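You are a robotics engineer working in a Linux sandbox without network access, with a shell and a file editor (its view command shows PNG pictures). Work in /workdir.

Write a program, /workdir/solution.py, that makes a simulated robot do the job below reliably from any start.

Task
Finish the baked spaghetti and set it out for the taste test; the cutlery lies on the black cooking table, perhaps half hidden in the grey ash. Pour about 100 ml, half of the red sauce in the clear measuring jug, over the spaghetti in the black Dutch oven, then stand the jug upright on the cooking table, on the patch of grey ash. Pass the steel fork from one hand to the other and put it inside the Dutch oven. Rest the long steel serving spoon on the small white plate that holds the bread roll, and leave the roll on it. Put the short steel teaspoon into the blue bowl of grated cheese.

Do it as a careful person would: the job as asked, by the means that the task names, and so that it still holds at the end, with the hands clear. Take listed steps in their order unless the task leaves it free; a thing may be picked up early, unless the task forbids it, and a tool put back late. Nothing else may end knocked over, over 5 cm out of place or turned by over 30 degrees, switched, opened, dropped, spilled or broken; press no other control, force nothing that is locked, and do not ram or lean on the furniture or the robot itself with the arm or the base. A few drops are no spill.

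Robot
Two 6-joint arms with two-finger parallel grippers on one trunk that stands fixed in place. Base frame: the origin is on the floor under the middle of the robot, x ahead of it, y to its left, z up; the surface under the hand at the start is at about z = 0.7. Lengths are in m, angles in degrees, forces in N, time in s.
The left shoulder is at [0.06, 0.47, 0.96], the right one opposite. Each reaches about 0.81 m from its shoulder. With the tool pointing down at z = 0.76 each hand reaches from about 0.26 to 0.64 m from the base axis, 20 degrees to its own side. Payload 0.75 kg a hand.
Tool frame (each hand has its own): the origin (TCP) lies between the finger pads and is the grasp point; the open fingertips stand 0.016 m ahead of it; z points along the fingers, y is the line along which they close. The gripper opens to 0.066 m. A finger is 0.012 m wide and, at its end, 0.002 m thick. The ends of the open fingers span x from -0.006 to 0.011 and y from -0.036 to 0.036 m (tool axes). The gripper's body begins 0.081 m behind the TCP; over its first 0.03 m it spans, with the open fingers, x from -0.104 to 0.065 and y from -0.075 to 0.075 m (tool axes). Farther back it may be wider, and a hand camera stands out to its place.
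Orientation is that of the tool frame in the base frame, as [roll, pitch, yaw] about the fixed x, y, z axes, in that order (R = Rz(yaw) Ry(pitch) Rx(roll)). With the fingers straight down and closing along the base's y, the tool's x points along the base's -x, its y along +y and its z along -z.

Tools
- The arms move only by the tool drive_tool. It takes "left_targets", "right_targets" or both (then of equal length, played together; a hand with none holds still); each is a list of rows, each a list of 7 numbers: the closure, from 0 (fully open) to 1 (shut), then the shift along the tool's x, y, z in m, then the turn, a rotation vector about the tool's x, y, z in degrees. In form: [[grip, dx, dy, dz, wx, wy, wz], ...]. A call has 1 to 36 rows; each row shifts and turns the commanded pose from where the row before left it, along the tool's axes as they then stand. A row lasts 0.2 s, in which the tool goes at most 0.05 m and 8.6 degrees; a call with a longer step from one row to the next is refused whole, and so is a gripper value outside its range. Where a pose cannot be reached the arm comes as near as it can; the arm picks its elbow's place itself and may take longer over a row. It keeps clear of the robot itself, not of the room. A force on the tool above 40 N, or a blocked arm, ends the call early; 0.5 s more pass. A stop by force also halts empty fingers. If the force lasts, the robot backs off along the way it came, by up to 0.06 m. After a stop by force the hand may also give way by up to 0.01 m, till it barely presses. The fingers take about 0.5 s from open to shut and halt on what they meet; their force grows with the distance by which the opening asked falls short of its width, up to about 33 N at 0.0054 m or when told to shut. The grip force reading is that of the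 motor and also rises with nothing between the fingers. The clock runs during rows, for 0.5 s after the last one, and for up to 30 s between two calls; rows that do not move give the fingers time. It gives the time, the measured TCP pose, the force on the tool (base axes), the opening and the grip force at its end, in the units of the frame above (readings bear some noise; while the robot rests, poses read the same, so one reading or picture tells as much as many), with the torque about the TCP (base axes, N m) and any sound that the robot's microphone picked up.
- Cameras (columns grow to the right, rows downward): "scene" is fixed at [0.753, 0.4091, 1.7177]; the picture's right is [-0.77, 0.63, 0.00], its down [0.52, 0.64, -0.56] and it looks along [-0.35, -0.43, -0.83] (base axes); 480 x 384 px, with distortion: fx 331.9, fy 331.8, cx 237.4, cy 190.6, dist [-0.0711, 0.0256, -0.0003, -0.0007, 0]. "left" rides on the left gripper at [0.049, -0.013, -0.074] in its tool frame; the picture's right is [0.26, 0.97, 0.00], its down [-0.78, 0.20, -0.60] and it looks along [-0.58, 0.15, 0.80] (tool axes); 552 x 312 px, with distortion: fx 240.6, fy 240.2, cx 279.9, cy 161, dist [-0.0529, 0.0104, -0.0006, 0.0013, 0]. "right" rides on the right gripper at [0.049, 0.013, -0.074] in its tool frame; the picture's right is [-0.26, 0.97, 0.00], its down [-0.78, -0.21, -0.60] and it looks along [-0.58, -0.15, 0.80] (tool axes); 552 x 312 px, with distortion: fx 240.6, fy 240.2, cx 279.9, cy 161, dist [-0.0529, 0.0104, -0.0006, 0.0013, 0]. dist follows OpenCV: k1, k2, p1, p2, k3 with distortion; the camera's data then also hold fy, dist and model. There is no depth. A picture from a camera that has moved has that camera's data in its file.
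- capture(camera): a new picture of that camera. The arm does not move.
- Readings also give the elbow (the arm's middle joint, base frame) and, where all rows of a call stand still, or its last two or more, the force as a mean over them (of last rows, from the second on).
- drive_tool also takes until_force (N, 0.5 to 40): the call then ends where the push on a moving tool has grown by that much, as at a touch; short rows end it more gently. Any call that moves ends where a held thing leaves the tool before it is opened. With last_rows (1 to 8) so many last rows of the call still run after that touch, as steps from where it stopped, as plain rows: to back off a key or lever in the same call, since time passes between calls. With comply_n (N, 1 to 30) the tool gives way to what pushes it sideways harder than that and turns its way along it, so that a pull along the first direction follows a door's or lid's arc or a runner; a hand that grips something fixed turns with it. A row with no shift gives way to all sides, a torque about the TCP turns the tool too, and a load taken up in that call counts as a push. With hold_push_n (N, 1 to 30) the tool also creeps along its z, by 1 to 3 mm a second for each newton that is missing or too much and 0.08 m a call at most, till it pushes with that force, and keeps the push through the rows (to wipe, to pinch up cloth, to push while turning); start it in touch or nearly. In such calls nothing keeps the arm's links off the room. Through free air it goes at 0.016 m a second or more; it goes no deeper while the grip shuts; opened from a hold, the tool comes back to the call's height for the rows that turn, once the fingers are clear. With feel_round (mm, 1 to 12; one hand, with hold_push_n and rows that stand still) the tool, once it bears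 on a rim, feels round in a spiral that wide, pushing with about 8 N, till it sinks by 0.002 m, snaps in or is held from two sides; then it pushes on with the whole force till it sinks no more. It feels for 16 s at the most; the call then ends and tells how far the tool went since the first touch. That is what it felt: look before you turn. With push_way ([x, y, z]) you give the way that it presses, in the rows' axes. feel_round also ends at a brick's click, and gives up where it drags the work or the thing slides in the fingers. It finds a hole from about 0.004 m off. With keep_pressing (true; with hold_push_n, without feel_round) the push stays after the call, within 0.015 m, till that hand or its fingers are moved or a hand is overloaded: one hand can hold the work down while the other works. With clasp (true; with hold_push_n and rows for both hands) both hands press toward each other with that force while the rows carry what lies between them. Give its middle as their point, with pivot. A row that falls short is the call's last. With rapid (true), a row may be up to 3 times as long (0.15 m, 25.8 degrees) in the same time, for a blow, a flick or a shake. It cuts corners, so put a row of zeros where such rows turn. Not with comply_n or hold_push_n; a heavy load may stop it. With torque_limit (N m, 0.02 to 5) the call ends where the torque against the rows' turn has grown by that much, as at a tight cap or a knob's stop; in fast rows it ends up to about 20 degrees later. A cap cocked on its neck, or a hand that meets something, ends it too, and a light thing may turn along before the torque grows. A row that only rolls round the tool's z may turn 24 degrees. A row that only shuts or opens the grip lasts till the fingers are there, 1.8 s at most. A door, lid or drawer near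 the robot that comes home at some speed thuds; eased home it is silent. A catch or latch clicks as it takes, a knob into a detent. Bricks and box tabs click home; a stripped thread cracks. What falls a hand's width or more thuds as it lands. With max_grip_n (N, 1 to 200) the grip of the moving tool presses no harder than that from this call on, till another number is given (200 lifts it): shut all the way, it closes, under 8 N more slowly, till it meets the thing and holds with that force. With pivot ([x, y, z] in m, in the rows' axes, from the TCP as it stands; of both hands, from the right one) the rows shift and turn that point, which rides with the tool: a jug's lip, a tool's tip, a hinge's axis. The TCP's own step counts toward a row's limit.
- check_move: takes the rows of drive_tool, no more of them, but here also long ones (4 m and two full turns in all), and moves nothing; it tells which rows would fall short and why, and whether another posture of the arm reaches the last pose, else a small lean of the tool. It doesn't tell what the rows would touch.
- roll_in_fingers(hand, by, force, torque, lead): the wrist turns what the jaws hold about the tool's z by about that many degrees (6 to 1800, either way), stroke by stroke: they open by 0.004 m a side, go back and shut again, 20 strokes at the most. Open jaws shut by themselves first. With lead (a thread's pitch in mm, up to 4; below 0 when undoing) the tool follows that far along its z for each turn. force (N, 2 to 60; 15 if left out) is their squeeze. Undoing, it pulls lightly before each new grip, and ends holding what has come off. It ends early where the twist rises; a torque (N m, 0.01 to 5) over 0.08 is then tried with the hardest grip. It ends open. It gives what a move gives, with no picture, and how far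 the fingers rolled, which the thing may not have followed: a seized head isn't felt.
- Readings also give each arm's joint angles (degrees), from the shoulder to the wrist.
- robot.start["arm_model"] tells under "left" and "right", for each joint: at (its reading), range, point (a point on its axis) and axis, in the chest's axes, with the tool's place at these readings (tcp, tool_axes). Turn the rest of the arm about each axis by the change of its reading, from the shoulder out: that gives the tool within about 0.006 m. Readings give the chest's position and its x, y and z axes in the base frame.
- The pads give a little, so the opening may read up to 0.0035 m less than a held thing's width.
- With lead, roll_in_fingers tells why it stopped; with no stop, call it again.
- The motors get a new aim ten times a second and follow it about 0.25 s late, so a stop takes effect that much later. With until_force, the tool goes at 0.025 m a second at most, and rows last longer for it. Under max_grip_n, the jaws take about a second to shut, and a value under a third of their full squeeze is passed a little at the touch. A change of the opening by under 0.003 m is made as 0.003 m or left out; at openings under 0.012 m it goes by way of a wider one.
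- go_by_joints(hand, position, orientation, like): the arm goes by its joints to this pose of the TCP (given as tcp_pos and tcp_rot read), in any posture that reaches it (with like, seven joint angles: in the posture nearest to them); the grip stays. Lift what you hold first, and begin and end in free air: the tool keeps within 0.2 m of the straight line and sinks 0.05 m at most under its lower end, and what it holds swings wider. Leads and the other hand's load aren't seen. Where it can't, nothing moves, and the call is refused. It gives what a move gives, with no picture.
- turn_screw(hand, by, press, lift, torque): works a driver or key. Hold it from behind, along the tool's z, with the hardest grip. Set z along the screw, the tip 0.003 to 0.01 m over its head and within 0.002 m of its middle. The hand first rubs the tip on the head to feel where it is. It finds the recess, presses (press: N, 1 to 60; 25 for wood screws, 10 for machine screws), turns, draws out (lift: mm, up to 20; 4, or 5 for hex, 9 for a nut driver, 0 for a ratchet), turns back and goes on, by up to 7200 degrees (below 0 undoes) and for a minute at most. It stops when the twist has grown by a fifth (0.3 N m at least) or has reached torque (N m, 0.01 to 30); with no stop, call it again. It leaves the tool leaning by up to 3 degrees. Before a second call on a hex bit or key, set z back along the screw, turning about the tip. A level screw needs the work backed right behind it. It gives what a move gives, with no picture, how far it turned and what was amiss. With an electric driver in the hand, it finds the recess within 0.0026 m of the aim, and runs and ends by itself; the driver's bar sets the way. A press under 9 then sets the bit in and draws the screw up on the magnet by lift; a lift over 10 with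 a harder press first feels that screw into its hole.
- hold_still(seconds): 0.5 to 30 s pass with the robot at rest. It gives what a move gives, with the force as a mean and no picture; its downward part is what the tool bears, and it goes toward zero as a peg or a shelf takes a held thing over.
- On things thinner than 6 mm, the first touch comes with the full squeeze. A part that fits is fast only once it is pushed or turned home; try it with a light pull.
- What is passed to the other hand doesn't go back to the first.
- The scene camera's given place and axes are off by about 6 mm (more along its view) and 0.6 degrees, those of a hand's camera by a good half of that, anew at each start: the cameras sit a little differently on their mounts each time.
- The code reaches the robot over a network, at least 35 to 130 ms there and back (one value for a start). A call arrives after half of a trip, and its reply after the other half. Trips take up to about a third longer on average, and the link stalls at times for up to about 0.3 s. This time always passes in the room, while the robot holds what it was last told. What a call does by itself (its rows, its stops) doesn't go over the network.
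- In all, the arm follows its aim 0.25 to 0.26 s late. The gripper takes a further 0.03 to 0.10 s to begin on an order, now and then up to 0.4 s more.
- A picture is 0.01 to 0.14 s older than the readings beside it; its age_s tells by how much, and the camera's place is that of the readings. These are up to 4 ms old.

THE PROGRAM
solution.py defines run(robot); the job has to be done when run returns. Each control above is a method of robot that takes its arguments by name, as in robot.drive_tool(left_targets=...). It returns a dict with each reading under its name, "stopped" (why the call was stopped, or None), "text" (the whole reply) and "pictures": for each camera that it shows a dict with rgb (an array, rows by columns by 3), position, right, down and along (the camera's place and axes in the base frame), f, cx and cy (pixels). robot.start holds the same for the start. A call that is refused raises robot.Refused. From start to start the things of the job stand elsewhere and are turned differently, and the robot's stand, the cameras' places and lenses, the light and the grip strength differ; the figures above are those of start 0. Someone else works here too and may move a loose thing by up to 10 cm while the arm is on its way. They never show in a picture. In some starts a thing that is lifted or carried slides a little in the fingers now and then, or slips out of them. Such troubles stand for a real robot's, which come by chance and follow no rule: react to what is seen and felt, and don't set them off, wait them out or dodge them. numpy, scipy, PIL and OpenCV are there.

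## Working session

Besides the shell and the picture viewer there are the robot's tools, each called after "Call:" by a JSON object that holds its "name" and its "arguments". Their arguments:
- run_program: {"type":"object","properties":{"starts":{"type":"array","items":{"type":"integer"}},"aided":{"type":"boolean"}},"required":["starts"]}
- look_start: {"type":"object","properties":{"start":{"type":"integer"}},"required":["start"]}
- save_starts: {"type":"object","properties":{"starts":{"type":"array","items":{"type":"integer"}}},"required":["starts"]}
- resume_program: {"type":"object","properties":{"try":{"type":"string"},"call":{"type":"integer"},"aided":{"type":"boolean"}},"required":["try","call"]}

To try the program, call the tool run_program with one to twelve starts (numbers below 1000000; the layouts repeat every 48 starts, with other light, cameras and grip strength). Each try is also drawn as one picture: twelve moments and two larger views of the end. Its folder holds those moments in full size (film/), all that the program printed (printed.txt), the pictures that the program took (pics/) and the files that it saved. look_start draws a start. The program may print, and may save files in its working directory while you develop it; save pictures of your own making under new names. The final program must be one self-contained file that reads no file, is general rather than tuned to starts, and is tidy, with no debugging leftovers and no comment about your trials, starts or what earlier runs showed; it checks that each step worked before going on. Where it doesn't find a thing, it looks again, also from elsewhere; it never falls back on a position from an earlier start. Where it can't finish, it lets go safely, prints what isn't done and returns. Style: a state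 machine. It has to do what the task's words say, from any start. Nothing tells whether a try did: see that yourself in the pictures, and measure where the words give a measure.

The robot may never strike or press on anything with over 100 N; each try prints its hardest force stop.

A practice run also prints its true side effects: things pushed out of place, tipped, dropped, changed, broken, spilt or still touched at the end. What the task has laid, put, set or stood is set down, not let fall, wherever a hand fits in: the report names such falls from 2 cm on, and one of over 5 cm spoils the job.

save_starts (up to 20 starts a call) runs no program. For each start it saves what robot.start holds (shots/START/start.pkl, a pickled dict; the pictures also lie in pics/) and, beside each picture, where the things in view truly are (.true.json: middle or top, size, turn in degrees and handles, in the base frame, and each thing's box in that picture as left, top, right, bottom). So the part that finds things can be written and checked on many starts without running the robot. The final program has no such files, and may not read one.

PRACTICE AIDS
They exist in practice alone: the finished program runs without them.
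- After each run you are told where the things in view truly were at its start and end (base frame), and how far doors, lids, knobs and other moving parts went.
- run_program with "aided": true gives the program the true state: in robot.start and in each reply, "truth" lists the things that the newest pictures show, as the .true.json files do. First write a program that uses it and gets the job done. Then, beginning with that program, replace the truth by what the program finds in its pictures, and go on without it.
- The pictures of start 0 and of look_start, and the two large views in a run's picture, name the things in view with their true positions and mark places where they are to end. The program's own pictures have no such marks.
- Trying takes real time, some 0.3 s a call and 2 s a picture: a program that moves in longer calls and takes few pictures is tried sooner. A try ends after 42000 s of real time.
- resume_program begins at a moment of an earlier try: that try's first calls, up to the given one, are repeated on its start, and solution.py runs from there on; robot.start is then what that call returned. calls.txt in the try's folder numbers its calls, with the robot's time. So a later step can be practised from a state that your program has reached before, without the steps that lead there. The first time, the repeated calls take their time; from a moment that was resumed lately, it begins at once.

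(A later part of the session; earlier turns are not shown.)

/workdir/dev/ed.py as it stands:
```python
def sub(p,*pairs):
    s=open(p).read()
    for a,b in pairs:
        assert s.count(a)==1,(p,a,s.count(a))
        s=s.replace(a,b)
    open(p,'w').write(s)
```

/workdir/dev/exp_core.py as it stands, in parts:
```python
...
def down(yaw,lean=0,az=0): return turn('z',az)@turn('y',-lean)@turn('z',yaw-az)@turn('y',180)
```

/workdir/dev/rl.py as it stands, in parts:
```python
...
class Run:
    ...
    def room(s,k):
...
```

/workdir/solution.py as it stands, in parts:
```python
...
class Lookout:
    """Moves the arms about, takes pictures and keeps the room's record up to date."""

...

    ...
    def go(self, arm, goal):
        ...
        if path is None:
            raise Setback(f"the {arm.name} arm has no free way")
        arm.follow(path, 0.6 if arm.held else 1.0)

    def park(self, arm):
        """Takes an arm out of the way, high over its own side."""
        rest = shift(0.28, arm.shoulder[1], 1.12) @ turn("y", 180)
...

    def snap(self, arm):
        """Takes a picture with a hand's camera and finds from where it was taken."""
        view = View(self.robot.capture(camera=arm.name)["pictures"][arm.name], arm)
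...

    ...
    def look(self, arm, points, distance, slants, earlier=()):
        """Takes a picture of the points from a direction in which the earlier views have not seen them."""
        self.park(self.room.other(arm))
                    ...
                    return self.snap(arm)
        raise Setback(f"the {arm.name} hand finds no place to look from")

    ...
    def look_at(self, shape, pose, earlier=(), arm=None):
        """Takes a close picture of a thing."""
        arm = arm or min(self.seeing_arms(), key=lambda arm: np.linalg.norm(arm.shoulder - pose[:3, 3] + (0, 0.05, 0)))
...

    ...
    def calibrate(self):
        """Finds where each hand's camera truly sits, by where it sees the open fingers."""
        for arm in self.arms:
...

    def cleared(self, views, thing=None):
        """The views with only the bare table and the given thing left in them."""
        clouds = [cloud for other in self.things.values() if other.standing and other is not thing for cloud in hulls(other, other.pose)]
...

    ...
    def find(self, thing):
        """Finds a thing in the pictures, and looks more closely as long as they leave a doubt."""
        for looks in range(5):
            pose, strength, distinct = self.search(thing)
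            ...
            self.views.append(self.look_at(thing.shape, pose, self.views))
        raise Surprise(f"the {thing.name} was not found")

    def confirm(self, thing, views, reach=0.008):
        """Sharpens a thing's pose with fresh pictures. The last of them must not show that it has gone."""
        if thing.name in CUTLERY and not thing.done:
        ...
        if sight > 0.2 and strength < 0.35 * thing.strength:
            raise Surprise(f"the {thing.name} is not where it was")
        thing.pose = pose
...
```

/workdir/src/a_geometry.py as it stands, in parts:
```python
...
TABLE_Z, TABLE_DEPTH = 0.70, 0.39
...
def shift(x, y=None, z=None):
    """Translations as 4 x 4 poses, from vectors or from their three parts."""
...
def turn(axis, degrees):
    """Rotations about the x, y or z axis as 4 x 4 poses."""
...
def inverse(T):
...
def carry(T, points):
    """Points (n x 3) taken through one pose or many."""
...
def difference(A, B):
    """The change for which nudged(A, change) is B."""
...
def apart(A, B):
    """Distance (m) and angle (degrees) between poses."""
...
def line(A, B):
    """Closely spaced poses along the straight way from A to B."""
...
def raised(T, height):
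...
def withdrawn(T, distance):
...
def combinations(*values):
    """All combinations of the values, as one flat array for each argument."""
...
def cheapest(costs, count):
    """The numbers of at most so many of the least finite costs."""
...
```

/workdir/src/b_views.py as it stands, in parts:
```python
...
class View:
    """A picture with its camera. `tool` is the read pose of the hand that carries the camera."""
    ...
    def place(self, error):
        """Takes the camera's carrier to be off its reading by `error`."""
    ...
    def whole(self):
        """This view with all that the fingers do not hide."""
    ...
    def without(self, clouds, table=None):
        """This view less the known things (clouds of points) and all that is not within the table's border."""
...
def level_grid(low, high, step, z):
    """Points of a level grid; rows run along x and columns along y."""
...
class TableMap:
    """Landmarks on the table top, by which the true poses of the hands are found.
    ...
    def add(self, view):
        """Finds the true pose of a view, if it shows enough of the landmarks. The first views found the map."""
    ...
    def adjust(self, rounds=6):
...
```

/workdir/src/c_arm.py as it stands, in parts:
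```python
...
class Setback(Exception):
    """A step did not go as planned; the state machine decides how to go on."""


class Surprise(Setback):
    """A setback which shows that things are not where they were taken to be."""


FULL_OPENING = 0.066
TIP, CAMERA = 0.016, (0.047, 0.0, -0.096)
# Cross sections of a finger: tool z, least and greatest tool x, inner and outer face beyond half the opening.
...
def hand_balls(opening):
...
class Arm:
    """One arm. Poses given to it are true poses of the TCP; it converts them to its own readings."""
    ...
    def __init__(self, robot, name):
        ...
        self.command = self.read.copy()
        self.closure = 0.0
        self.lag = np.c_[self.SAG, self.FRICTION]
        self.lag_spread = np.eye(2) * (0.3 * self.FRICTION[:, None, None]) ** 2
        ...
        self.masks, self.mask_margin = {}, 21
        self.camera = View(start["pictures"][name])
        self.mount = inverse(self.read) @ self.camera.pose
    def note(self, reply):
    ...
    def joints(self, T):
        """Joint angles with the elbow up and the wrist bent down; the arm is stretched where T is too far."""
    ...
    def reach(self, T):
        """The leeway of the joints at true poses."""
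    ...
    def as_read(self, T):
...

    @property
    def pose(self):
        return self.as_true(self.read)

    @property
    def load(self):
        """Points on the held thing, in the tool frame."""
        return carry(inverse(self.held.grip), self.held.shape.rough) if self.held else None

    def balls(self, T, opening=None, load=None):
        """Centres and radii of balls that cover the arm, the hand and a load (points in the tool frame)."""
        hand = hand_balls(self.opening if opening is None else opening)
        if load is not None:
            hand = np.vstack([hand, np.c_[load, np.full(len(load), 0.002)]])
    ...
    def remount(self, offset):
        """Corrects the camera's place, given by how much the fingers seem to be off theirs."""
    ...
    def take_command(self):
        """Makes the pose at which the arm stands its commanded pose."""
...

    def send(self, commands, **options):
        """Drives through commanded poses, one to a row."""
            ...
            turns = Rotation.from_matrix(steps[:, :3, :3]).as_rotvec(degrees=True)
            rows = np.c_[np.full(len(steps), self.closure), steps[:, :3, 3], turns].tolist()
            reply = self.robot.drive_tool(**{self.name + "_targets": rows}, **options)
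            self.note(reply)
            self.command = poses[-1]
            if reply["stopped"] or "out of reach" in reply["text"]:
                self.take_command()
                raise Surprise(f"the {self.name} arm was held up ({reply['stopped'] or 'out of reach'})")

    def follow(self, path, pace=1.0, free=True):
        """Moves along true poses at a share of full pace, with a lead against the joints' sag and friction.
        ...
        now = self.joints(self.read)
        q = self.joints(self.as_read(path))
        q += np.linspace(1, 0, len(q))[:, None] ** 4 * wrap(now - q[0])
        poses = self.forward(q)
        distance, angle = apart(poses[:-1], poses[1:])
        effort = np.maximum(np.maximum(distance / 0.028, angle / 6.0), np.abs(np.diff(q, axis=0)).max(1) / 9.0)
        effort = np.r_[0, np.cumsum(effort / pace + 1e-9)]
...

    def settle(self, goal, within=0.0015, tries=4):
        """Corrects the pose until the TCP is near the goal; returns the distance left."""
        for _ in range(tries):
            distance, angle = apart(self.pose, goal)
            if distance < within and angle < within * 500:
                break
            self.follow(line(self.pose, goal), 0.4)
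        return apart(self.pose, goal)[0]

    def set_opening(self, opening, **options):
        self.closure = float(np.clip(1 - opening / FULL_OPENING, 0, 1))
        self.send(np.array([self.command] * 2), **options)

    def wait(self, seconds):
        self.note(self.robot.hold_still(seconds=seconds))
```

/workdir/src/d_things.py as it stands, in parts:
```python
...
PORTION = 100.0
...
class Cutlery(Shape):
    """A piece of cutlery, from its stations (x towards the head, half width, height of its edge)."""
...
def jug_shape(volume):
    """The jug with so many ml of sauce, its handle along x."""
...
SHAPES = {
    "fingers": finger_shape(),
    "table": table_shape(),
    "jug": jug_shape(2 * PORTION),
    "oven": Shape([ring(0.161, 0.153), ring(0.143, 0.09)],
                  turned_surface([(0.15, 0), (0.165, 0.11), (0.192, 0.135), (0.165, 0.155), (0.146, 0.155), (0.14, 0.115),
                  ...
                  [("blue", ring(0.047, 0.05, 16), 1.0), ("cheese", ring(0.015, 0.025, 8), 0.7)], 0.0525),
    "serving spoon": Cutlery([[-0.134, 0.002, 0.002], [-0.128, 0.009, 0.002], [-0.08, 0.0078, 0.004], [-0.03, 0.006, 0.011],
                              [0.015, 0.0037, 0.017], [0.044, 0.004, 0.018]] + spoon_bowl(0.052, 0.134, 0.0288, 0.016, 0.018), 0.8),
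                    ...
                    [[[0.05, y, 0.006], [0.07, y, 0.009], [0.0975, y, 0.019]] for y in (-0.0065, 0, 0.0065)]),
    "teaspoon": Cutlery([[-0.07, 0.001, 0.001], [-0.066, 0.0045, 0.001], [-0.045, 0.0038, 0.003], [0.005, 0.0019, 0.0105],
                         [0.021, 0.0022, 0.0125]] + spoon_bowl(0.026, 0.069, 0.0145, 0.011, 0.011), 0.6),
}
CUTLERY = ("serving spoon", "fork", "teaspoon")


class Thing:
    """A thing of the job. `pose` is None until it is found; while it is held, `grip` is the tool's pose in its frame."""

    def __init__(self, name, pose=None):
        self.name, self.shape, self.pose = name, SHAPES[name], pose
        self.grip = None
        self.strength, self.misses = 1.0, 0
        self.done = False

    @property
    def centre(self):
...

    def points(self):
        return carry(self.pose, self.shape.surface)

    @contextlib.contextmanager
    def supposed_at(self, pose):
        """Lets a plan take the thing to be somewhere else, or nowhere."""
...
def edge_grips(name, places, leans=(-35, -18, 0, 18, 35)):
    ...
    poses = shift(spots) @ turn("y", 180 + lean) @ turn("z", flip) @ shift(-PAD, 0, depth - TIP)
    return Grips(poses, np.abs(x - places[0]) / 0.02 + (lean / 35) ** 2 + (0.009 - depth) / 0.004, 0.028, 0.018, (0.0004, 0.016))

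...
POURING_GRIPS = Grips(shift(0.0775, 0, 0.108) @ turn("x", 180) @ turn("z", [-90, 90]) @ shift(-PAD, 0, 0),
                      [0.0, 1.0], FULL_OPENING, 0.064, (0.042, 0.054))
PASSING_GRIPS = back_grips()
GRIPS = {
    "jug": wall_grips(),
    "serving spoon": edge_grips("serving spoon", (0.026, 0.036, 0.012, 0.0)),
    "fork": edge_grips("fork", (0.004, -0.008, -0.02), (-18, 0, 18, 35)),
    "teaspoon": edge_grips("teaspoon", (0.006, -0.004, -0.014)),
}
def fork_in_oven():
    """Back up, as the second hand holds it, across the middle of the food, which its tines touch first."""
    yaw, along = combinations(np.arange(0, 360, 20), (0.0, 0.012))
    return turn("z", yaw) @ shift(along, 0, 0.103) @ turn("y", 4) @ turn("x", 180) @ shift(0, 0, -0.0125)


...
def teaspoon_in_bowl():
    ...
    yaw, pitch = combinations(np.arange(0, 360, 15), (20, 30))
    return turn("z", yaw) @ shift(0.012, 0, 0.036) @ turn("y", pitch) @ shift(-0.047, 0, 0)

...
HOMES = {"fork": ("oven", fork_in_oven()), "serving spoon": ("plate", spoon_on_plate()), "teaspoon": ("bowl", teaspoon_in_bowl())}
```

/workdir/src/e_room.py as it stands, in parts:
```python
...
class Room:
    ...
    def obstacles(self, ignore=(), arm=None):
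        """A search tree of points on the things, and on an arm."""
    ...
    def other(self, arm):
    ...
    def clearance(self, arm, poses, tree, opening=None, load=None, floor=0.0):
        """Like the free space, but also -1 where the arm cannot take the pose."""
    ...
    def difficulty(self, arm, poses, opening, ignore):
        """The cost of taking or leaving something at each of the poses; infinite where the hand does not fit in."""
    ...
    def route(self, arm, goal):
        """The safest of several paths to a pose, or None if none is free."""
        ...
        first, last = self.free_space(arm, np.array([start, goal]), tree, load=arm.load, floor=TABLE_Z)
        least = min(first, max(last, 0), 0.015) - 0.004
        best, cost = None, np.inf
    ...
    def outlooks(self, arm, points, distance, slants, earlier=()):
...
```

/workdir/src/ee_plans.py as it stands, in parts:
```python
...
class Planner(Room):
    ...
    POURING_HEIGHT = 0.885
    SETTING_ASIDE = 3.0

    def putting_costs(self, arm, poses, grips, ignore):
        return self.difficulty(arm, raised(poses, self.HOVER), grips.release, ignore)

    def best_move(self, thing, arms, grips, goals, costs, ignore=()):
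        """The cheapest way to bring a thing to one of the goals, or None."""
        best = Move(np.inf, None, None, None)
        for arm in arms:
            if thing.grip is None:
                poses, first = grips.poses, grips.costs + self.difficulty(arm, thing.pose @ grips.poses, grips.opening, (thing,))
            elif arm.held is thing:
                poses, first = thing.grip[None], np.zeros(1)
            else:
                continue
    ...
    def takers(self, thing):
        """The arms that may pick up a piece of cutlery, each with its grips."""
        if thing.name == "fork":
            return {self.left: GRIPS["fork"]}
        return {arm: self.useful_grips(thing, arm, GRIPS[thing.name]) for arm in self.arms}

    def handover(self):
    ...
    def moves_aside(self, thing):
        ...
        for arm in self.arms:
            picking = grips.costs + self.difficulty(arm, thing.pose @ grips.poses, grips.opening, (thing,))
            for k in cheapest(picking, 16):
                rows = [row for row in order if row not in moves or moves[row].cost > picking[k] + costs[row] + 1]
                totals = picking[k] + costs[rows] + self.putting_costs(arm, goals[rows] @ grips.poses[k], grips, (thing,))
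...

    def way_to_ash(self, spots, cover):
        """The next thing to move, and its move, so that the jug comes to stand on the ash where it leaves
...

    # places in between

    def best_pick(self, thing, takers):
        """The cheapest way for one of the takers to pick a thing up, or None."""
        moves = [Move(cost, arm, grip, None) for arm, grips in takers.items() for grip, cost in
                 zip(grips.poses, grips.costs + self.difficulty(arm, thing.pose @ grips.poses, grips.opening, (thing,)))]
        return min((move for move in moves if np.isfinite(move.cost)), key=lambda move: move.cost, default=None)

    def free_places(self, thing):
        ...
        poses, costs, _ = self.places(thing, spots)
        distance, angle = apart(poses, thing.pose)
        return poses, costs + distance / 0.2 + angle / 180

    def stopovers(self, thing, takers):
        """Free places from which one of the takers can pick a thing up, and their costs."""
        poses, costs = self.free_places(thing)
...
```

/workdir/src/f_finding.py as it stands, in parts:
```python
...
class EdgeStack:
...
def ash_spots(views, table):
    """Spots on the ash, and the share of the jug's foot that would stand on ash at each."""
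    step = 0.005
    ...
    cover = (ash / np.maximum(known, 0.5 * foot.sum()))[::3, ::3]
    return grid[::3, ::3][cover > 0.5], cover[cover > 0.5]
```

```bash
cd /workdir; export OMP_NUM_THREADS=1 OPENBLAS_NUM_THREADS=1; cp -r src src_old4; cat > dev/tmp_ed.py <<'E'
import sys;sys.path.insert(0,'dev')
from ed import sub
sub('src/c_arm.py',
('''    """A step did not go as planned; the state machine decides how to go on."""


class Surprise(Setback):
    """A setback which shows that things are not where they were taken to be."""
''','''    """A step did not go as planned. `thing` is a thing that is no longer where it was taken to be."""

    def __init__(self, message, thing=None):
        super().__init__(message)
        self.thing = thing


class Blocked(Setback):
    """An arm has met something unforeseen."""
'''),
('FULL_OPENING = 0.066\n','FULL_OPENING, EMPTY_OPENING = 0.066, 0.0004\n'),
('''        hand = hand_balls(self.opening if opening is None else opening)
''','''        hand = hand_balls(max(self.opening, self.asked_opening) if opening is None else opening)
'''),
('''        self.closure = 0.0
''','''        self.asked_opening = FULL_OPENING
'''),
('''            rows = np.c_[np.full(len(steps), self.closure), steps[:, :3, 3], turns].tolist()
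            reply = self.robot.drive_tool(**{self.name + "_targets": rows}, **options)
            self.note(reply)
            self.command = poses[-1]
            if reply["stopped"] or "out of reach" in reply["text"]:
                self.take_command()
                raise Surprise(f"the {self.name} arm was held up ({reply['stopped'] or 'out of reach'})")
''','''            rows = np.c_[np.full(len(steps), 1 - self.asked_opening / FULL_OPENING), steps[:, :3, 3], turns]
            reply = self.robot.drive_tool(**{self.name + "_targets": rows.tolist()})
            self.note(reply)
            self.command = poses[-1]
            stopped, short = reply["stopped"], "out of reach" in reply["text"]
            if stopped or short:
                self.take_command()
            self.check_hold()
            if stopped:
                raise Blocked(f"the {self.name} arm was {stopped}")
            if short:
                raise Setback(f"the {self.name} arm fell short")
'''),
('def send(self, commands, **options):','def send(self, commands):'),
('''        q = self.joints(self.as_read(path))
        q += ''','''        q = self.joints(self.as_read(path))
        if self.leeway(q[1:]).min() < min(self.leeway(now), 0) - 4:
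            raise Setback(f"the {self.name} arm cannot reach there")
        q += '''),
('distance / 0.028, angle / 6.0), np.abs(np.diff(q, axis=0)).max(1) / 9.0)','distance / 0.04, angle / 7.2), np.abs(np.diff(q, axis=0)).max(1) / 11.0)'),
('''    def settle(self, goal, within=0.0015, tries=4):
        """Corrects the pose until the TCP is near the goal; returns the distance left."""
        for _ in range(tries):
            distance, angle = apart(self.pose, goal)
            if distance < within and angle < within * 500:
                break
            self.follow(line(self.pose, goal), 0.4)
        return apart(self.pose, goal)[0]

    def set_opening(self, opening, **options):
        self.closure = float(np.clip(1 - opening / FULL_OPENING, 0, 1))
        self.send(np.array([self.command] * 2), **options)

    def wait(self, seconds):
        self.note(self.robot.hold_still(seconds=seconds))
''','''    def settle(self, goal, within):
        """Corrects the pose until the TCP is near the goal."""
        for _ in range(4):
            distance, angle = apart(self.pose, goal)
            if distance < within and angle < within * 700:
                break
            self.follow(line(self.pose, goal), 0.3)

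    def set_opening(self, opening):
        self.asked_opening = opening
        self.send(self.command[None])

    def wait(self, seconds):
        self.note(self.robot.hold_still(seconds=seconds))

    def check_hold(self):
        """Checks by the fingers' opening that what the hand holds is still between them."""
        thing = self.held
        if thing and self.opening < EMPTY_OPENING:
            thing.pose = self.pose @ inverse(thing.grip)
            self.held = thing.grip = None
            raise Setback(f"the {thing.name} has slipped out of the {self.name} hand", thing)
'''))

sub('src/d_things.py',
('''CUTLERY = ("serving spoon", "fork", "teaspoon")
''','''CUTLERY = ("fork", "serving spoon", "teaspoon")
FORK_HANDLE = Cutlery([[-0.0975, 0.002, 0.002], [-0.093, 0.0052, 0.002], [-0.045, 0.0046, 0.006]], 0.7)
FORK_ON_ITS_FACE = turn("x", 180) @ shift(0, 0, -0.0125)
'''),
('''    """A thing of the job. `pose` is None until it is found; while it is held, `grip` is the tool's pose in its frame."""

    def __init__(self, name, pose=None):
        self.name, self.shape, self.pose = name, SHAPES[name], pose
        self.grip = None
        self.strength, self.misses = 1.0, 0
        self.done = False
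''','''    """A thing of the job. `pose` is None until it is found; while it is held, `grip` is the tool's pose in its frame.
    `misses` counts the grasps that failed in a row, and `absences` the searches."""

    def __init__(self, name):
        self.name, self.shape = name, SHAPES[name]
        self.pose = self.grip = self.last_seen = None
        self.strength, self.misses, self.absences = 1.0, 0, 0
        self.done = False
'''),
('''    def points(self):
        return carry(self.pose, self.shape.surface)
''','''    @property
    def lost(self):
        return self.absences > 1

    def points(self):
        return carry(self.pose, self.shape.surface)

    def forget(self):
        self.last_seen, self.pose, self.done = self.centre, None, False
'''),
('0.028, 0.018, (0.0004, 0.016))','0.028, 0.018, (EMPTY_OPENING, 0.016))'),
('''    """Back up, as the second hand holds it, across the middle of the food, which its tines touch first."""
    yaw, along = combinations(np.arange(0, 360, 20), (0.0, 0.012))
    return turn("z", yaw) @ shift(along, 0, 0.103) @ turn("y", 4) @ turn("x", 180) @ shift(0, 0, -0.0125)
''','''    """Across the middle of the food: on its face, as the second hand holds it, or else on its back."""
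    yaw, along = combinations(np.arange(0, 360, 20), (0.0, 0.012))
    places = turn("z", yaw) @ shift(along, 0, 0.103)
    return np.concatenate([places @ turn("y", 4) @ FORK_ON_ITS_FACE, places[along == 0]])
'''),
('shift(0.012, 0, 0.036)','shift(0.006, 0, 0.036)'))

sub('src/e_room.py',
('least = min(first, max(last, 0), 0.015) - 0.004','least = min(first, last, 0.017) - 0.012'))

sub('src/ee_plans.py',
('''    SETTING_ASIDE = 3.0

''','''    SETTING_ASIDE = 3.0

    def __init__(self, arms):
        super().__init__(arms)
        self.fork_passed = False

    def loose_pieces(self):
        """The cutlery that still lies on the table."""
        return [thing for thing in map(self.things.get, CUTLERY) if thing.standing and not thing.done]

'''),
('''        """The cheapest way to bring a thing to one of the goals, or None."""
        best = Move(np.inf, None, None, None)
        for arm in arms:
            if thing.grip is None:
                poses, first = grips.poses, grips.costs + self.difficulty(arm, thing.pose @ grips.poses, grips.opening, (thing,))
            elif arm.held is thing:
                poses, first = thing.grip[None], np.zeros(1)
''','''        """The cheapest way to bring a thing to one of the goals, or None. A thing that is nowhere is picked up at no cost."""
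        best = Move(np.inf, None, None, None)
        for arm in arms:
            if thing.pose is None:
                poses, first = grips.poses, grips.costs
            elif arm.held is thing:
                poses, first = thing.grip[None], np.zeros(1)
            elif thing.standing and not arm.held:
                poses, first = grips.poses, self.picking_costs(arm, thing, grips)
'''),
('''    def putting_costs(self, arm, poses, grips, ignore):
''','''    def picking_costs(self, arm, thing, grips):
        return grips.costs + self.difficulty(arm, thing.pose @ grips.poses, grips.opening, (thing,))

    def putting_costs(self, arm, poses, grips, ignore):
'''),
('''        if thing.name == "fork":
            return {self.left: GRIPS["fork"]}
        return {arm: self.useful_grips(thing, arm, GRIPS[thing.name]) for arm in self.arms}
''','''        if thing.name == "fork" and not self.fork_passed:
            return {self.left: GRIPS["fork"]}
        return {arm: self.useful_grips(thing, arm, GRIPS[thing.name]) for arm in self.layers(thing)}

    def layers(self, thing):
        """The arms that may bring a piece of cutlery home."""
        return [self.right] if thing.name == "fork" else self.arms
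'''),
('''            picking = grips.costs + self.difficulty(arm, thing.pose @ grips.poses, grips.opening, (thing,))
            for k in cheapest(picking, 16):
''','''            picking = self.picking_costs(arm, thing, grips)
            for k in cheapest(picking, 0 if arm.held else 16):
'''),
('''        moves = [Move(cost, arm, grip, None) for arm, grips in takers.items() for grip, cost in
                 zip(grips.poses, grips.costs + self.difficulty(arm, thing.pose @ grips.poses, grips.opening, (thing,)))]
''','''        moves = [Move(cost, arm, grip, None) for arm, grips in takers.items()
                 for grip, cost in zip(grips.poses, self.picking_costs(arm, thing, grips))]
'''),
('''        distance, angle = apart(poses, thing.pose)
        return poses, costs + distance / 0.2 + angle / 180
''','''        distance, angle = apart(poses, thing.pose)
        if thing.grip is not None and thing.grip[2, 2] > 0:
            poses = raised(poses, 0.008) @ FORK_ON_ITS_FACE
        return poses, costs + distance / 0.2 + angle / 180
'''))
s=open('src/ee_plans.py').read()
a=s.index('    def way_to_ash');b=s.index('    # places in between')
s=s[:a]+'''    def ash_plan(self, ash):
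        """The poses on the ash in which the jug leaves all cutlery within reach, with their costs;
        and a piece of cutlery with its move, if one has to be set aside first."""
        jug, pieces, (spots, spot_costs) = self.things["jug"], self.loose_pieces(), ash
        poses, costs, spot = self.places(jug, spots, pieces)
        with jug.supposed_at(None):
            takers = [self.takers(piece) for piece in pieces]
            barred = sum(self.home_barred(piece, poses) for piece in pieces if piece.name != "fork")
        costs = np.where(barred, np.inf, costs + spot_costs[spot])
        tolls = [self.tolls(piece, grips, piece.pose[None], poses) for piece, grips in zip(pieces, takers)]
        places = poses, costs + sum(toll[0] for toll in tolls)

        def best_stand():
            with jug.supposed_at(None):
                return self.best_move(jug, self.arms, GRIPS["jug"], poses, costs + sum(toll.min(0) for toll in tolls), pieces)

        best = best_stand()
        if best and best.cost < sum(toll.min() for toll in tolls) + costs.min() + self.SETTING_ASIDE + 1:
            return places, None
        asides = [self.moves_aside(piece) for piece in pieces]
        for k, moves in enumerate(asides):
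            after = self.tolls(pieces[k], takers[k], np.array([move.goal for move in moves]).reshape(-1, 4, 4), poses)
            tolls[k] = np.vstack([tolls[k], after + np.array([move.cost + self.SETTING_ASIDE for move in moves])[:, None]])
        best = best_stand()
        for piece, moves, toll in zip(pieces, asides, tolls) if best else ():
            choice = toll[:, np.argmin(sum(apart(poses, best.goal)))].argmin()
            if choice:
                return places, (piece, moves[choice - 1])
        return places, None

'''+s[b:]
open('src/ee_plans.py','w').write(s)

sub('src/f_finding.py',
('''    """Spots on the ash, and the share of the jug's foot that would stand on ash at each."""''',
 '''    """Spots on the ash, and their costs: for the share of the jug's foot that would miss it, and for the way from its middle."""'''),
('''    return grid[::3, ::3][cover > 0.5], cover[cover > 0.5]
''','''    spots, cover = grid[::3, ::3][cover > 0.5], cover[cover > 0.5]
    return spots, (1 - cover) / 0.035 + (np.linalg.norm(spots - cover @ spots / cover.sum(), axis=1) / 0.04) ** 2
'''))
E
python3 dev/tmp_ed.py
cat > src/g_watch.py <<'E'


# ------------------------------------------------------------------ looking

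class Lookout:
    """Moves the arms about, takes pictures and keeps the room's record up to date."""

    NEAR_CORNER, FAR_CORNER = np.array([0.21, -0.58]), np.array([0.68, 0.46])
    SLANTS = (0, 12, 24, 36, 48)
    # The least evidence that a thing lies where it was let go.
    AT_REST = {"jug": 0.5, "fork": 0.35, "serving spoon": 0.8, "teaspoon": 0.9}

    def __init__(self, robot):
        self.robot = robot
        self.left, self.right = self.arms = [Arm(robot, name) for name in ("left", "right")]
        self.room = Planner(self.arms)
        self.things = self.room.things
        self.map = TableMap(self.arms)
        self.views = []
        self.ash = None

    def go(self, arm, *goals):
        """Moves an arm to the first of the goals to which there is a free way."""
        for goal in goals:
            path = self.room.route(arm, goal)
            if path is not None:
                arm.follow(path, 0.7 if arm.held else 1.0)
                return
        raise Setback(f"the {arm.name} arm has no free way")

    def park(self, arm):
        """Takes an arm out of the way, high over its own side."""
        rest = shift(0.28, arm.shoulder[1], 1.12) @ turn("y", 180)
        if arm.held:
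            rest = rest @ turn("z", np.clip(arm.joints(arm.read)[5], -120, 120))
        if apart(arm.pose, rest)[0] > 0.04:
            self.go(arm, rest)

    def snap(self, arm):
        """Takes a picture with a hand's camera and finds from where it was taken."""
        view = View(self.robot.capture(camera=arm.name)["pictures"][arm.name], arm)
        view = view.without([cloud for hand in self.arms if hand.held
                             for cloud in hulls(hand.held, hand.pose @ inverse(hand.held.grip))])
        self.map.add(view)
        return view

    def look(self, arm, points, distance, earlier):
        """Takes a picture of the points from a direction in which the earlier views have not seen them."""
        if not arm.held:
            arm.asked_opening = FULL_OPENING
        self.park(self.room.other(arm))
        for farther in (0, 0.08, 0.16):
            poses = self.room.outlooks(arm, points, distance + farther, self.SLANTS, earlier)
            if len(poses):
                self.go(arm, *poses[:12])
                return self.snap(arm)
        raise Setback(f"the {arm.name} hand finds no place to look from")

    def looker(self, spot):
        """The arm that is to look at a spot: the nearer one, unless the jug fills its camera's view."""
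        arm = self.left if spot[1] > 0.0 else self.right
        return self.room.other(arm) if arm.held is self.things["jug"] else arm

    def look_at(self, shape, pose, earlier):
        """Takes a close picture of a thing."""
        points = carry(pose, shape.outline)
        distance = 0.1 + 1.1 * np.linalg.norm(points - points.mean(0), axis=1).max()
        return self.look(self.looker(pose[:3, 3]), points[::len(points) // 24 + 1], max(distance, 0.2), earlier)

    def look_over(self, low, high, level, count, earlier=()):
        """Adds pictures of a part of the table to the views."""
        points = level_grid(low, high, 0.04, level).reshape(-1, 3)
        arm = self.looker(np.add(low, high) / 2 - 0.02)
        for k in range(count):
            self.views.append(self.look(arm, points, 0.36 if k < 3 else 0.3, [*self.views, *earlier]))

    def survey(self):
        """Looks over the whole table and finds the things on it."""
        for arm in self.arms if self.views else ():
            self.park(arm)
        wanted = [thing for thing in self.things.values() if thing.grip is None and not (thing.done and thing.name in CUTLERY)]
        for thing in wanted:
            thing.pose = thing.last_seen = None
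        earlier, self.views = self.views[-8:], []
        self.look_over((0.24, 0.02), (0.66, 0.44), 0.705, 6, earlier)
        self.look_over((0.24, -0.14), (0.62, 0.16), 0.74, 3, earlier)
        self.look_over((0.26, -0.52), (0.62, -0.16), 0.83, 2, earlier)
        if not self.room.table.standing:
            self.calibrate()
            self.find(self.room.table)
        for thing in wanted:
            self.find(thing)
        if self.ash is None:
            self.ash = ash_spots(self.cleared(self.views), self.room.table.pose)

    def seek(self, things):
        """Looks for things round the place where they were last."""
        spot, self.views = np.clip(things[0].last_seen[:2], self.NEAR_CORNER + 0.09, self.FAR_CORNER - 0.09), []
        for thing in things:
            thing.last_seen = None
        self.look_over(spot - 0.14, spot + 0.15, TABLE_Z + things[0].shape.height / 2, 3)
        for thing in things:
            self.find(thing)

    def calibrate(self):
        """Finds where each hand's camera truly sits, by where it sees the open fingers."""
        for arm in self.arms:
            own = [view for view in self.views if view.arm is arm]
            arm.remount(finger_offset(own))
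            for view in own:
                view.place(difference(view.tool, view.pose @ inverse(arm.mount)))
        self.map.adjust()

    def cleared(self, views, thing=None):
        """The views with only the bare table and the given thing left in them."""
        clouds = [cloud for other in self.things.values() if other.standing and other is not thing for cloud in hulls(other, other.pose)]
        return [view.without(clouds, self.room.table.pose) for view in views]

    def search(self, thing):
        """A thing's most likely pose, the evidence for it, and whether it clearly beats all other poses."""
        shape, views, distinct = thing.shape, self.views, True
        if thing.name == "table":
            pose = find_by_colour(views, shape, (0.17, 0.30), (0.36, 0.52))
        elif thing.name == "oven":
            pose = find_by_colour(views, shape, self.NEAR_CORNER, self.FAR_CORNER)
        elif thing.name in CUTLERY:
            views, corner = self.cleared(views, thing), self.room.table.centre
            stack = EdgeStack(views, (corner[0], -0.16), (corner[0] + TABLE_DEPTH, corner[1]))
            pose, distinct = find_by_edges(views, shape, stack)
        else:
            oven = self.things["oven"]
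            views = [view.without(hulls(oven, oven.pose)) for view in views]
            pose = find_by_colour(views, shape, self.NEAR_CORNER, self.FAR_CORNER)
            if thing.name == "jug":
                pose, distinct = find_handle(views, shape, pose)
        strength, sight = evidence(views, shape, pose)
        return pose, strength * (sight > 1.2), distinct

    def find(self, thing):
        """Finds a thing in the pictures, and looks more closely as long as they leave a doubt.
        A piece of cutlery that is not found does not keep the other things from being sought."""
        for looks in range(5):
            if looks:
                self.views.append(self.look_at(thing.shape, pose, self.views))
            pose, strength, distinct = self.search(thing)
            if strength > 0.7 - 0.07 * looks and (distinct or looks > 2):
                thing.pose, thing.strength, thing.absences = pose, min(strength, 1.0), 0
                return
        if thing.name not in CUTLERY:
            raise Setback(f"the {thing.name} was not found")
        thing.absences += 1
        print(f"The {thing.name} was not found on the table.")

    def confirm(self, thing, views, reach):
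        """Sharpens a thing's pose with fresh pictures. The last of them must not show that it has gone."""
        if thing.name in CUTLERY:
            views = self.cleared(views, thing)
        pose = refine(views, thing.shape, thing.pose, reach)
        strength, sight = evidence(views[-1:], thing.shape, pose)
        if sight > 0.2 and strength < 0.35 * thing.strength:
            raise Setback(f"the {thing.name} is not where it was", thing)
        thing.pose = pose

    def follow_oven(self):
        """Checks the oven's place with the scene camera, which sees it when the jug fills the hand's view."""
        oven, view = self.things["oven"], View(self.robot.capture(camera="scene")["pictures"]["scene"])
        pose = find_by_colour([view], oven.shape, oven.centre[:2] - 0.12, oven.centre[:2] + 0.12)
        if evidence([view], oven.shape, pose)[0] > 0.8 and apart(pose, oven.pose)[0] > 0.035:
            oven.pose = pose

    def verify(self, thing, arm):
        """Checks in pictures that a thing is where a hand has just let it go."""
        views, spread = [], (0.008, 0.008, 0.005, 8, 5, 8) if thing.name in CUTLERY else (0.006, 0.006, 0.002, 0, 0, 5)
        for looks in range(3):
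            views.append(self.look_at(thing.shape, thing.pose, views) if looks else self.snap(arm))
            pose = refine_freely(views[-1:], thing.shape, thing.pose, thing.pose, spread)
            strength, sight = evidence(views[-1:], thing.shape, pose)
            if sight > 0.3 and strength > self.AT_REST[thing.name]:
                return
        thing.absences += 1
        raise Setback(f"the {thing.name} is not seen where it was put", thing)
E
cat > src/i_handling.py <<'E'


# ------------------------------------------------------------------ handling

class Hands(Lookout):
    """Picks things up, passes them on and sets them down."""

    APPROACH, CLOSE = 0.075, 0.03

    def __init__(self, robot):
        super().__init__(robot)
        self.sauce = 2 * PORTION

    def check_holds(self):
        """Checks by the latest readings that both hands still hold what they held."""
        reply = max((arm.reply for arm in self.arms), key=lambda reply: reply["clock"])
        for arm in self.arms:
            arm.note(reply)
            arm.check_hold()

    def close_in(self, arm, thing, grip, grips, locate):
        """Brings the open fingers round a thing and shuts them. On the way `locate` is given the hand's
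        pictures, to correct the thing's pose. After a miss the fingers reach in farther."""
        grip, views = grip @ shift(0, 0, 0.002 * min(thing.misses, 3)), []
        arm.asked_opening = grips.opening
        self.go(arm, withdrawn(thing.pose @ grip, self.APPROACH))
        for distance, nearer, within in ((self.APPROACH, self.CLOSE, 0.004), (self.CLOSE, 0.0, 0.002)):
            views.append(self.snap(arm))
            locate(views)
            arm.settle(withdrawn(thing.pose @ grip, distance), 0.006)
            arm.settle(withdrawn(thing.pose @ grip, nearer), within)
        self.check_holds()
        self.grasp(arm, thing, grip, grips)

    def grasp(self, arm, thing, grip, grips):
        """Shuts the fingers on a thing, which comes to lie midway between them."""
        offset = (inverse(thing.pose @ grip) @ arm.pose)[:3, 3]
        arm.set_opening(0.0)
        if not grips.widths[0] <= arm.opening <= grips.widths[1]:
            thing.misses += 1
            arm.set_opening(grips.opening)
            raise Setback(f"the {arm.name} hand did not get hold of the {thing.name}")
        arm.held, arm.grips, thing.grip, thing.misses = thing, grips, grip @ shift(offset * [1, 0, 1]), 0

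    def take(self, thing, move, grips):
        """Picks a thing up from the table."""
        arm = move.arm
        self.park(self.room.other(arm))
        self.close_in(arm, thing, move.grip, grips, lambda views: self.confirm(thing, views, 0.01 / len(views)))
        arm.follow(line(arm.pose, raised(arm.pose, 0.03)), 0.2, free=False)

    def put(self, move, holder=None):
        """Sets the held thing down; `holder` is what it is set on, if that is not the table."""
        arm, thing, goal = move.arm, move.arm.held, move.goal
        self.park(self.room.other(arm))
        self.go(arm, raised(goal @ thing.grip, self.APPROACH))
        view = self.snap(arm)
        if holder:
            rest = inverse(holder.pose) @ goal
            self.confirm(holder, [view], 0.008)
            goal = holder.pose @ rest
        arm.settle(raised(goal @ thing.grip, 0.015), 0.003)
        arm.follow(line(arm.pose, raised(goal @ thing.grip, -0.003 * (thing.name == "jug"))), 0.09, free=False)
        self.let_go(arm)

    def let_go(self, arm):
        thing, arm.held = arm.held, None
        thing.pose, thing.grip = arm.pose @ inverse(thing.grip), None
        arm.set_opening(arm.grips.release)
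        self.back_off(arm)

    def back_off(self, arm):
        """Draws an empty hand back along its fingers, as far as the arm reaches."""
        path = line(arm.pose, withdrawn(arm.pose, self.APPROACH))
        leeway = arm.reach(path)
        path = path[np.logical_and.accumulate(leeway > min(leeway[0], 0) - 3)]
        if len(path) > 1:
            arm.follow(path, 0.35, free=False)

    def carry_out(self, thing, move, holder=None):
        """Makes a planned move of a thing."""
        if move is None:
            raise Setback(f"there is no way to move the {thing.name}")
        if move.arm.held is not thing:
            self.take(thing, move, GRIPS[thing.name])
        self.put(move, holder)
        if not holder:
            thing.pose = move.goal

    def bring_within_reach(self, thing, takers):
        """Puts a thing down where one of the takers can pick it up."""
        goals, costs = self.room.stopovers(thing, takers)
        self.carry_out(thing, self.room.best_move(thing, self.arms, GRIPS[thing.name], goals, costs))

    def put_away(self, arm):
        """Puts what a hand holds on a free place, or failing that lowers it on to what is under it."""
        with contextlib.suppress(Setback):
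            self.carry_out(arm.held, self.room.best_move(arm.held, [arm], arm.grips, *self.room.free_places(arm.held)))
        if arm.held:
            path = line(arm.pose, raised(arm.pose, -0.5))
            free = self.room.clearance(arm, path, self.room.obstacles(), load=arm.load, floor=TABLE_Z) > 0
            path = path[np.logical_and.accumulate(free)]
            if len(path) > 1:
                arm.follow(path, 0.2, free=False)
            self.let_go(arm)

    def pass_fork(self):
        """The right hand takes the fork from the left."""
        giver, taker, fork = self.left, self.right, self.left.held
        move = self.room.handover()
        if move is None:
            raise Setback("there is no room to pass the fork")
        if apart(giver.pose, move.goal @ fork.grip)[0] > 0.02:
            self.park(taker)
            self.go(giver, move.goal @ fork.grip)
        giver.settle(move.goal @ fork.grip, 0.008)
        self.snap(giver)
        fork.pose = expected = giver.pose @ inverse(fork.grip)

        def locate(views):
            seen = refine_freely([view.whole() for view in views], FORK_HANDLE, expected, giver.pose, (0.005, 0.004, 0.004, 0, 2, 1))
            fork.pose = shift(((seen - expected) @ move.grip)[:3, 3]) @ expected

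        self.close_in(taker, fork, move.grip, PASSING_GRIPS, locate)
        giver.held = None
        giver.set_opening(GRIPS["fork"].opening)
        self.back_off(giver)
        self.check_holds()
        self.room.fork_passed = True
E
cat > src/ii_pouring.py <<'E'


class Pouring:
    """One visit of the jug to the oven. The jug is tipped to the tilt at which it keeps the wanted volume,
    and back to a lesser tilt, at which the sauce is measured."""

    MEASURING_TILTS = (52, 42, 32, 47)

    def __init__(self, hands):
        self.hands, self.arm, self.jug = hands, hands.right, hands.things["jug"]
        self.direction = hands.room.pouring_direction(self.jug.grip)[1]
        if self.direction is None:
            raise Setback("the jug cannot be tipped over the oven")
        self.gauge = Gauge(self.jug.grip, hands.sauce)
        self.tilt, self.lead = 0.0, 0.0

    def path(self, tilts):
        return self.hands.room.pouring_poses(self.direction, tilts) @ self.jug.grip

    def tip(self, tilt, pace):
        self.arm.follow(self.path(np.linspace(self.tilt, tilt, int(abs(tilt - self.tilt)) + 2)), pace)
        self.tilt = tilt

    def picture(self, tilt):
        self.tip(tilt, 0.25)
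        self.arm.wait(0.8)
        return self.hands.snap(self.arm)

    def measure(self, views=()):
        """Measures the sauce, with further pictures as long as these do not show it well."""
        for tilt in self.MEASURING_TILTS:
            views = [*views[-1:], self.picture(tilt)]
            if self.gauge.read(views):
                self.jug.grip, self.jug.shape, self.hands.sauce = self.gauge.grip, jug_shape(self.gauge.volume), self.gauge.volume
                return
        raise Setback("the sauce in the jug cannot be measured")

    def pour_off(self, amount):
        """Pours so many ml, and learns by how much the tilt has to lead the computed one."""
        tilt = Gauge.tilt_for(self.gauge.volume - amount) + self.lead
        self.tip(Gauge.tilt_for(self.gauge.volume) + self.lead - 3, 0.2)
        self.tip(tilt, 0.05)
        self.arm.wait(3.5)
        self.measure()
        self.lead = np.clip(tilt - Gauge.tilt_for(self.gauge.volume), -10, 10)
E
cat > src/j_job.py <<'E'


# ------------------------------------------------------------------ the job

class State(enum.Enum):
    """Each state's value is the name of the job's method that does its work and returns the next state."""

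    SURVEY = "survey"
    SEEK = "seek"
    MAKE_ROOM = "make_room"
    TAKE_JUG = "take_jug"
    POUR = "pour"
    STAND_JUG = "stand_jug"
    TAKE_FORK = "take_fork"
    PASS_FORK = "pass_fork"
    LAY_CUTLERY = "lay_cutlery"
    RECOVER = "recover"
    FINISH = "finish"
    END = None


class Job:
    MOST_VISITS, MOST_SURVEYS = 12, 4
    SAUCE_TOLERANCE = 8.0

    def __init__(self, robot):
        self.hands = Hands(robot)
        self.room, self.things, (self.left, self.right) = self.hands.room, self.hands.things, self.hands.arms
        self.jug, self.fork = self.things["jug"], self.things["fork"]
        self.ash_places = self.sauce_to_keep = self.setback = None
        self.poured = False

    def run(self):
        for arm in self.hands.arms:
            arm.take_command()
        state, visits = State.SURVEY, Counter()
        while state is not State.END:
            visits[state] += 1
            if visits[state] > (self.MOST_SURVEYS if state is State.SURVEY else self.MOST_VISITS):
                state = State.FINISH
            try:
                state = getattr(self, state.value)()
            except (Setback, self.hands.robot.Refused) as setback:
                print(f"{state.name}: {setback}")
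                self.setback, state = setback, State.RECOVER
        undone = ["pouring the sauce"] * (not self.poured) + ["passing the fork"] * (not self.room.fork_passed)
        undone += [f"placing the {name}" for name in ("jug", *CUTLERY) if not self.things[name].done]
        print("Not done: " + ", ".join(undone) if undone else "The job is done.")

    def missing(self):
        return [thing for thing in self.things.values() if thing.pose is None and not thing.lost]

    def open_pieces(self):
        """The cutlery that is still to be laid, in its order."""
        return [thing for thing in map(self.things.get, CUTLERY) if not (thing.done or thing.pose is None)]

    def next_step(self):
        """The first step that is still open."""
        if self.missing():
            return State.SURVEY if any(thing.last_seen is None for thing in self.missing()) else State.SEEK
        if not self.jug.done and self.ash_places is None:
            return State.MAKE_ROOM
        if not self.poured:
            return State.POUR if self.right.held is self.jug and self.right.opening > POURING_GRIPS.widths[0] else State.TAKE_JUG
        if not self.jug.done:
            return State.STAND_JUG
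        if self.fork in self.open_pieces() and not self.room.fork_passed:
            return State.PASS_FORK if self.left.held is self.fork else State.TAKE_FORK
        return State.LAY_CUTLERY if self.open_pieces() else State.FINISH

    def survey(self):
        self.ash_places = None
        self.hands.survey()
        return self.next_step()

    def seek(self):
        if self.missing() != [self.jug]:
            self.ash_places = None
        self.hands.seek(self.missing())
        return self.next_step()

    def make_room(self):
        """Sets aside the cutlery that the jug would stand on, or keep the hands from, once it is on the ash."""
        for arm in self.hands.arms:
            if arm.held and arm.held is not self.jug:
                self.hands.put_away(arm)
        places, aside = self.room.ash_plan(self.hands.ash)
        if aside:
            self.hands.carry_out(*aside)
        else:
            self.ash_places = places
        return self.next_step()

    def take_jug(self):
        takers = {self.right: self.room.pouring_grips()}
        move = self.room.best_pick(self.jug, takers) if self.jug.standing else None
        if move is None:
            self.hands.bring_within_reach(self.jug, takers)
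        else:
            self.hands.take(self.jug, move, takers[self.right])
        return self.next_step()

    def pour(self):
        pouring = Pouring(self.hands)
        self.hands.park(self.left)
        self.hands.go(self.right, pouring.path([0])[0])
        self.hands.follow_oven()
        try:
            pouring.measure([pouring.picture(34)])
            if self.sauce_to_keep is None:
                self.sauce_to_keep = self.hands.sauce - (PORTION + self.hands.sauce / 2) / 2
            for share in (0.55, 0.97, 1, 1, 1):
                if self.hands.sauce > self.sauce_to_keep + self.SAUCE_TOLERANCE:
                    pouring.pour_off(share * (self.hands.sauce - self.sauce_to_keep))
            self.poured = self.hands.sauce <= self.sauce_to_keep + self.SAUCE_TOLERANCE
        finally:
            if self.right.held:
                pouring.tip(0, 0.45)
        return self.next_step()

    def stand_jug(self):
        """Brings the jug to the ash, by way of a place between the arms if the hand that holds it cannot."""
        move = self.room.best_move(self.jug, self.hands.arms, GRIPS["jug"], *self.ash_places, self.room.loose_pieces())
        if move is None:
            if self.right.held is not self.jug:
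                self.ash_places = None
            self.hands.bring_within_reach(self.jug, {self.left: GRIPS["jug"]})
        else:
            self.hands.carry_out(self.jug, move)
            self.hands.verify(self.jug, move.arm)
            self.jug.done = True
        return self.next_step()

    def take_fork(self):
        takers = self.room.takers(self.fork)
        move = self.room.best_pick(self.fork, takers)
        if move is None:
            self.hands.bring_within_reach(self.fork, takers)
        else:
            self.hands.take(self.fork, move, takers[self.left])
        return self.next_step()

    def pass_fork(self):
        self.hands.pass_fork()
        return self.next_step()

    def lay_cutlery(self):
        """Brings the next piece of cutlery to its place."""
        thing = self.open_pieces()[0]
        grips = self.right.grips if self.right.held is thing else GRIPS[thing.name]
        move = self.room.best_move(thing, self.room.layers(thing), grips, *self.room.homes(thing))
        if move is None:
            self.hands.bring_within_reach(thing, self.room.takers(thing))
        else:
            self.hands.carry_out(thing, move, self.things[HOMES[thing.name][0]])
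            self.hands.verify(thing, move.arm)
            thing.done = True
        return self.next_step()

    def recover(self):
        """Takes empty hands back from what they were at, and drops from the record what is in doubt."""
        thing = getattr(self.setback, "thing", None)
        if thing:
            thing.forget()
        if thing is self.things["plate"]:
            self.things["roll"].forget()
        self.hands.check_holds()
        for arm in self.hands.arms:
            if not arm.held and self.room.cramped(arm):
                self.hands.back_off(arm)
        return State.SURVEY if isinstance(self.setback, Blocked) else self.next_step()

    def finish(self):
        """Leaves both hands empty and clear of everything."""
        for arm in sorted(self.hands.arms, key=lambda arm: arm.held is not None):
            with contextlib.suppress(Setback, self.hands.robot.Refused):
                if arm.held:
                    self.hands.put_away(arm)
                self.hands.park(arm)
        return State.END


def run(robot):
    Job(robot).run()
E
```

```text
(no output)
```

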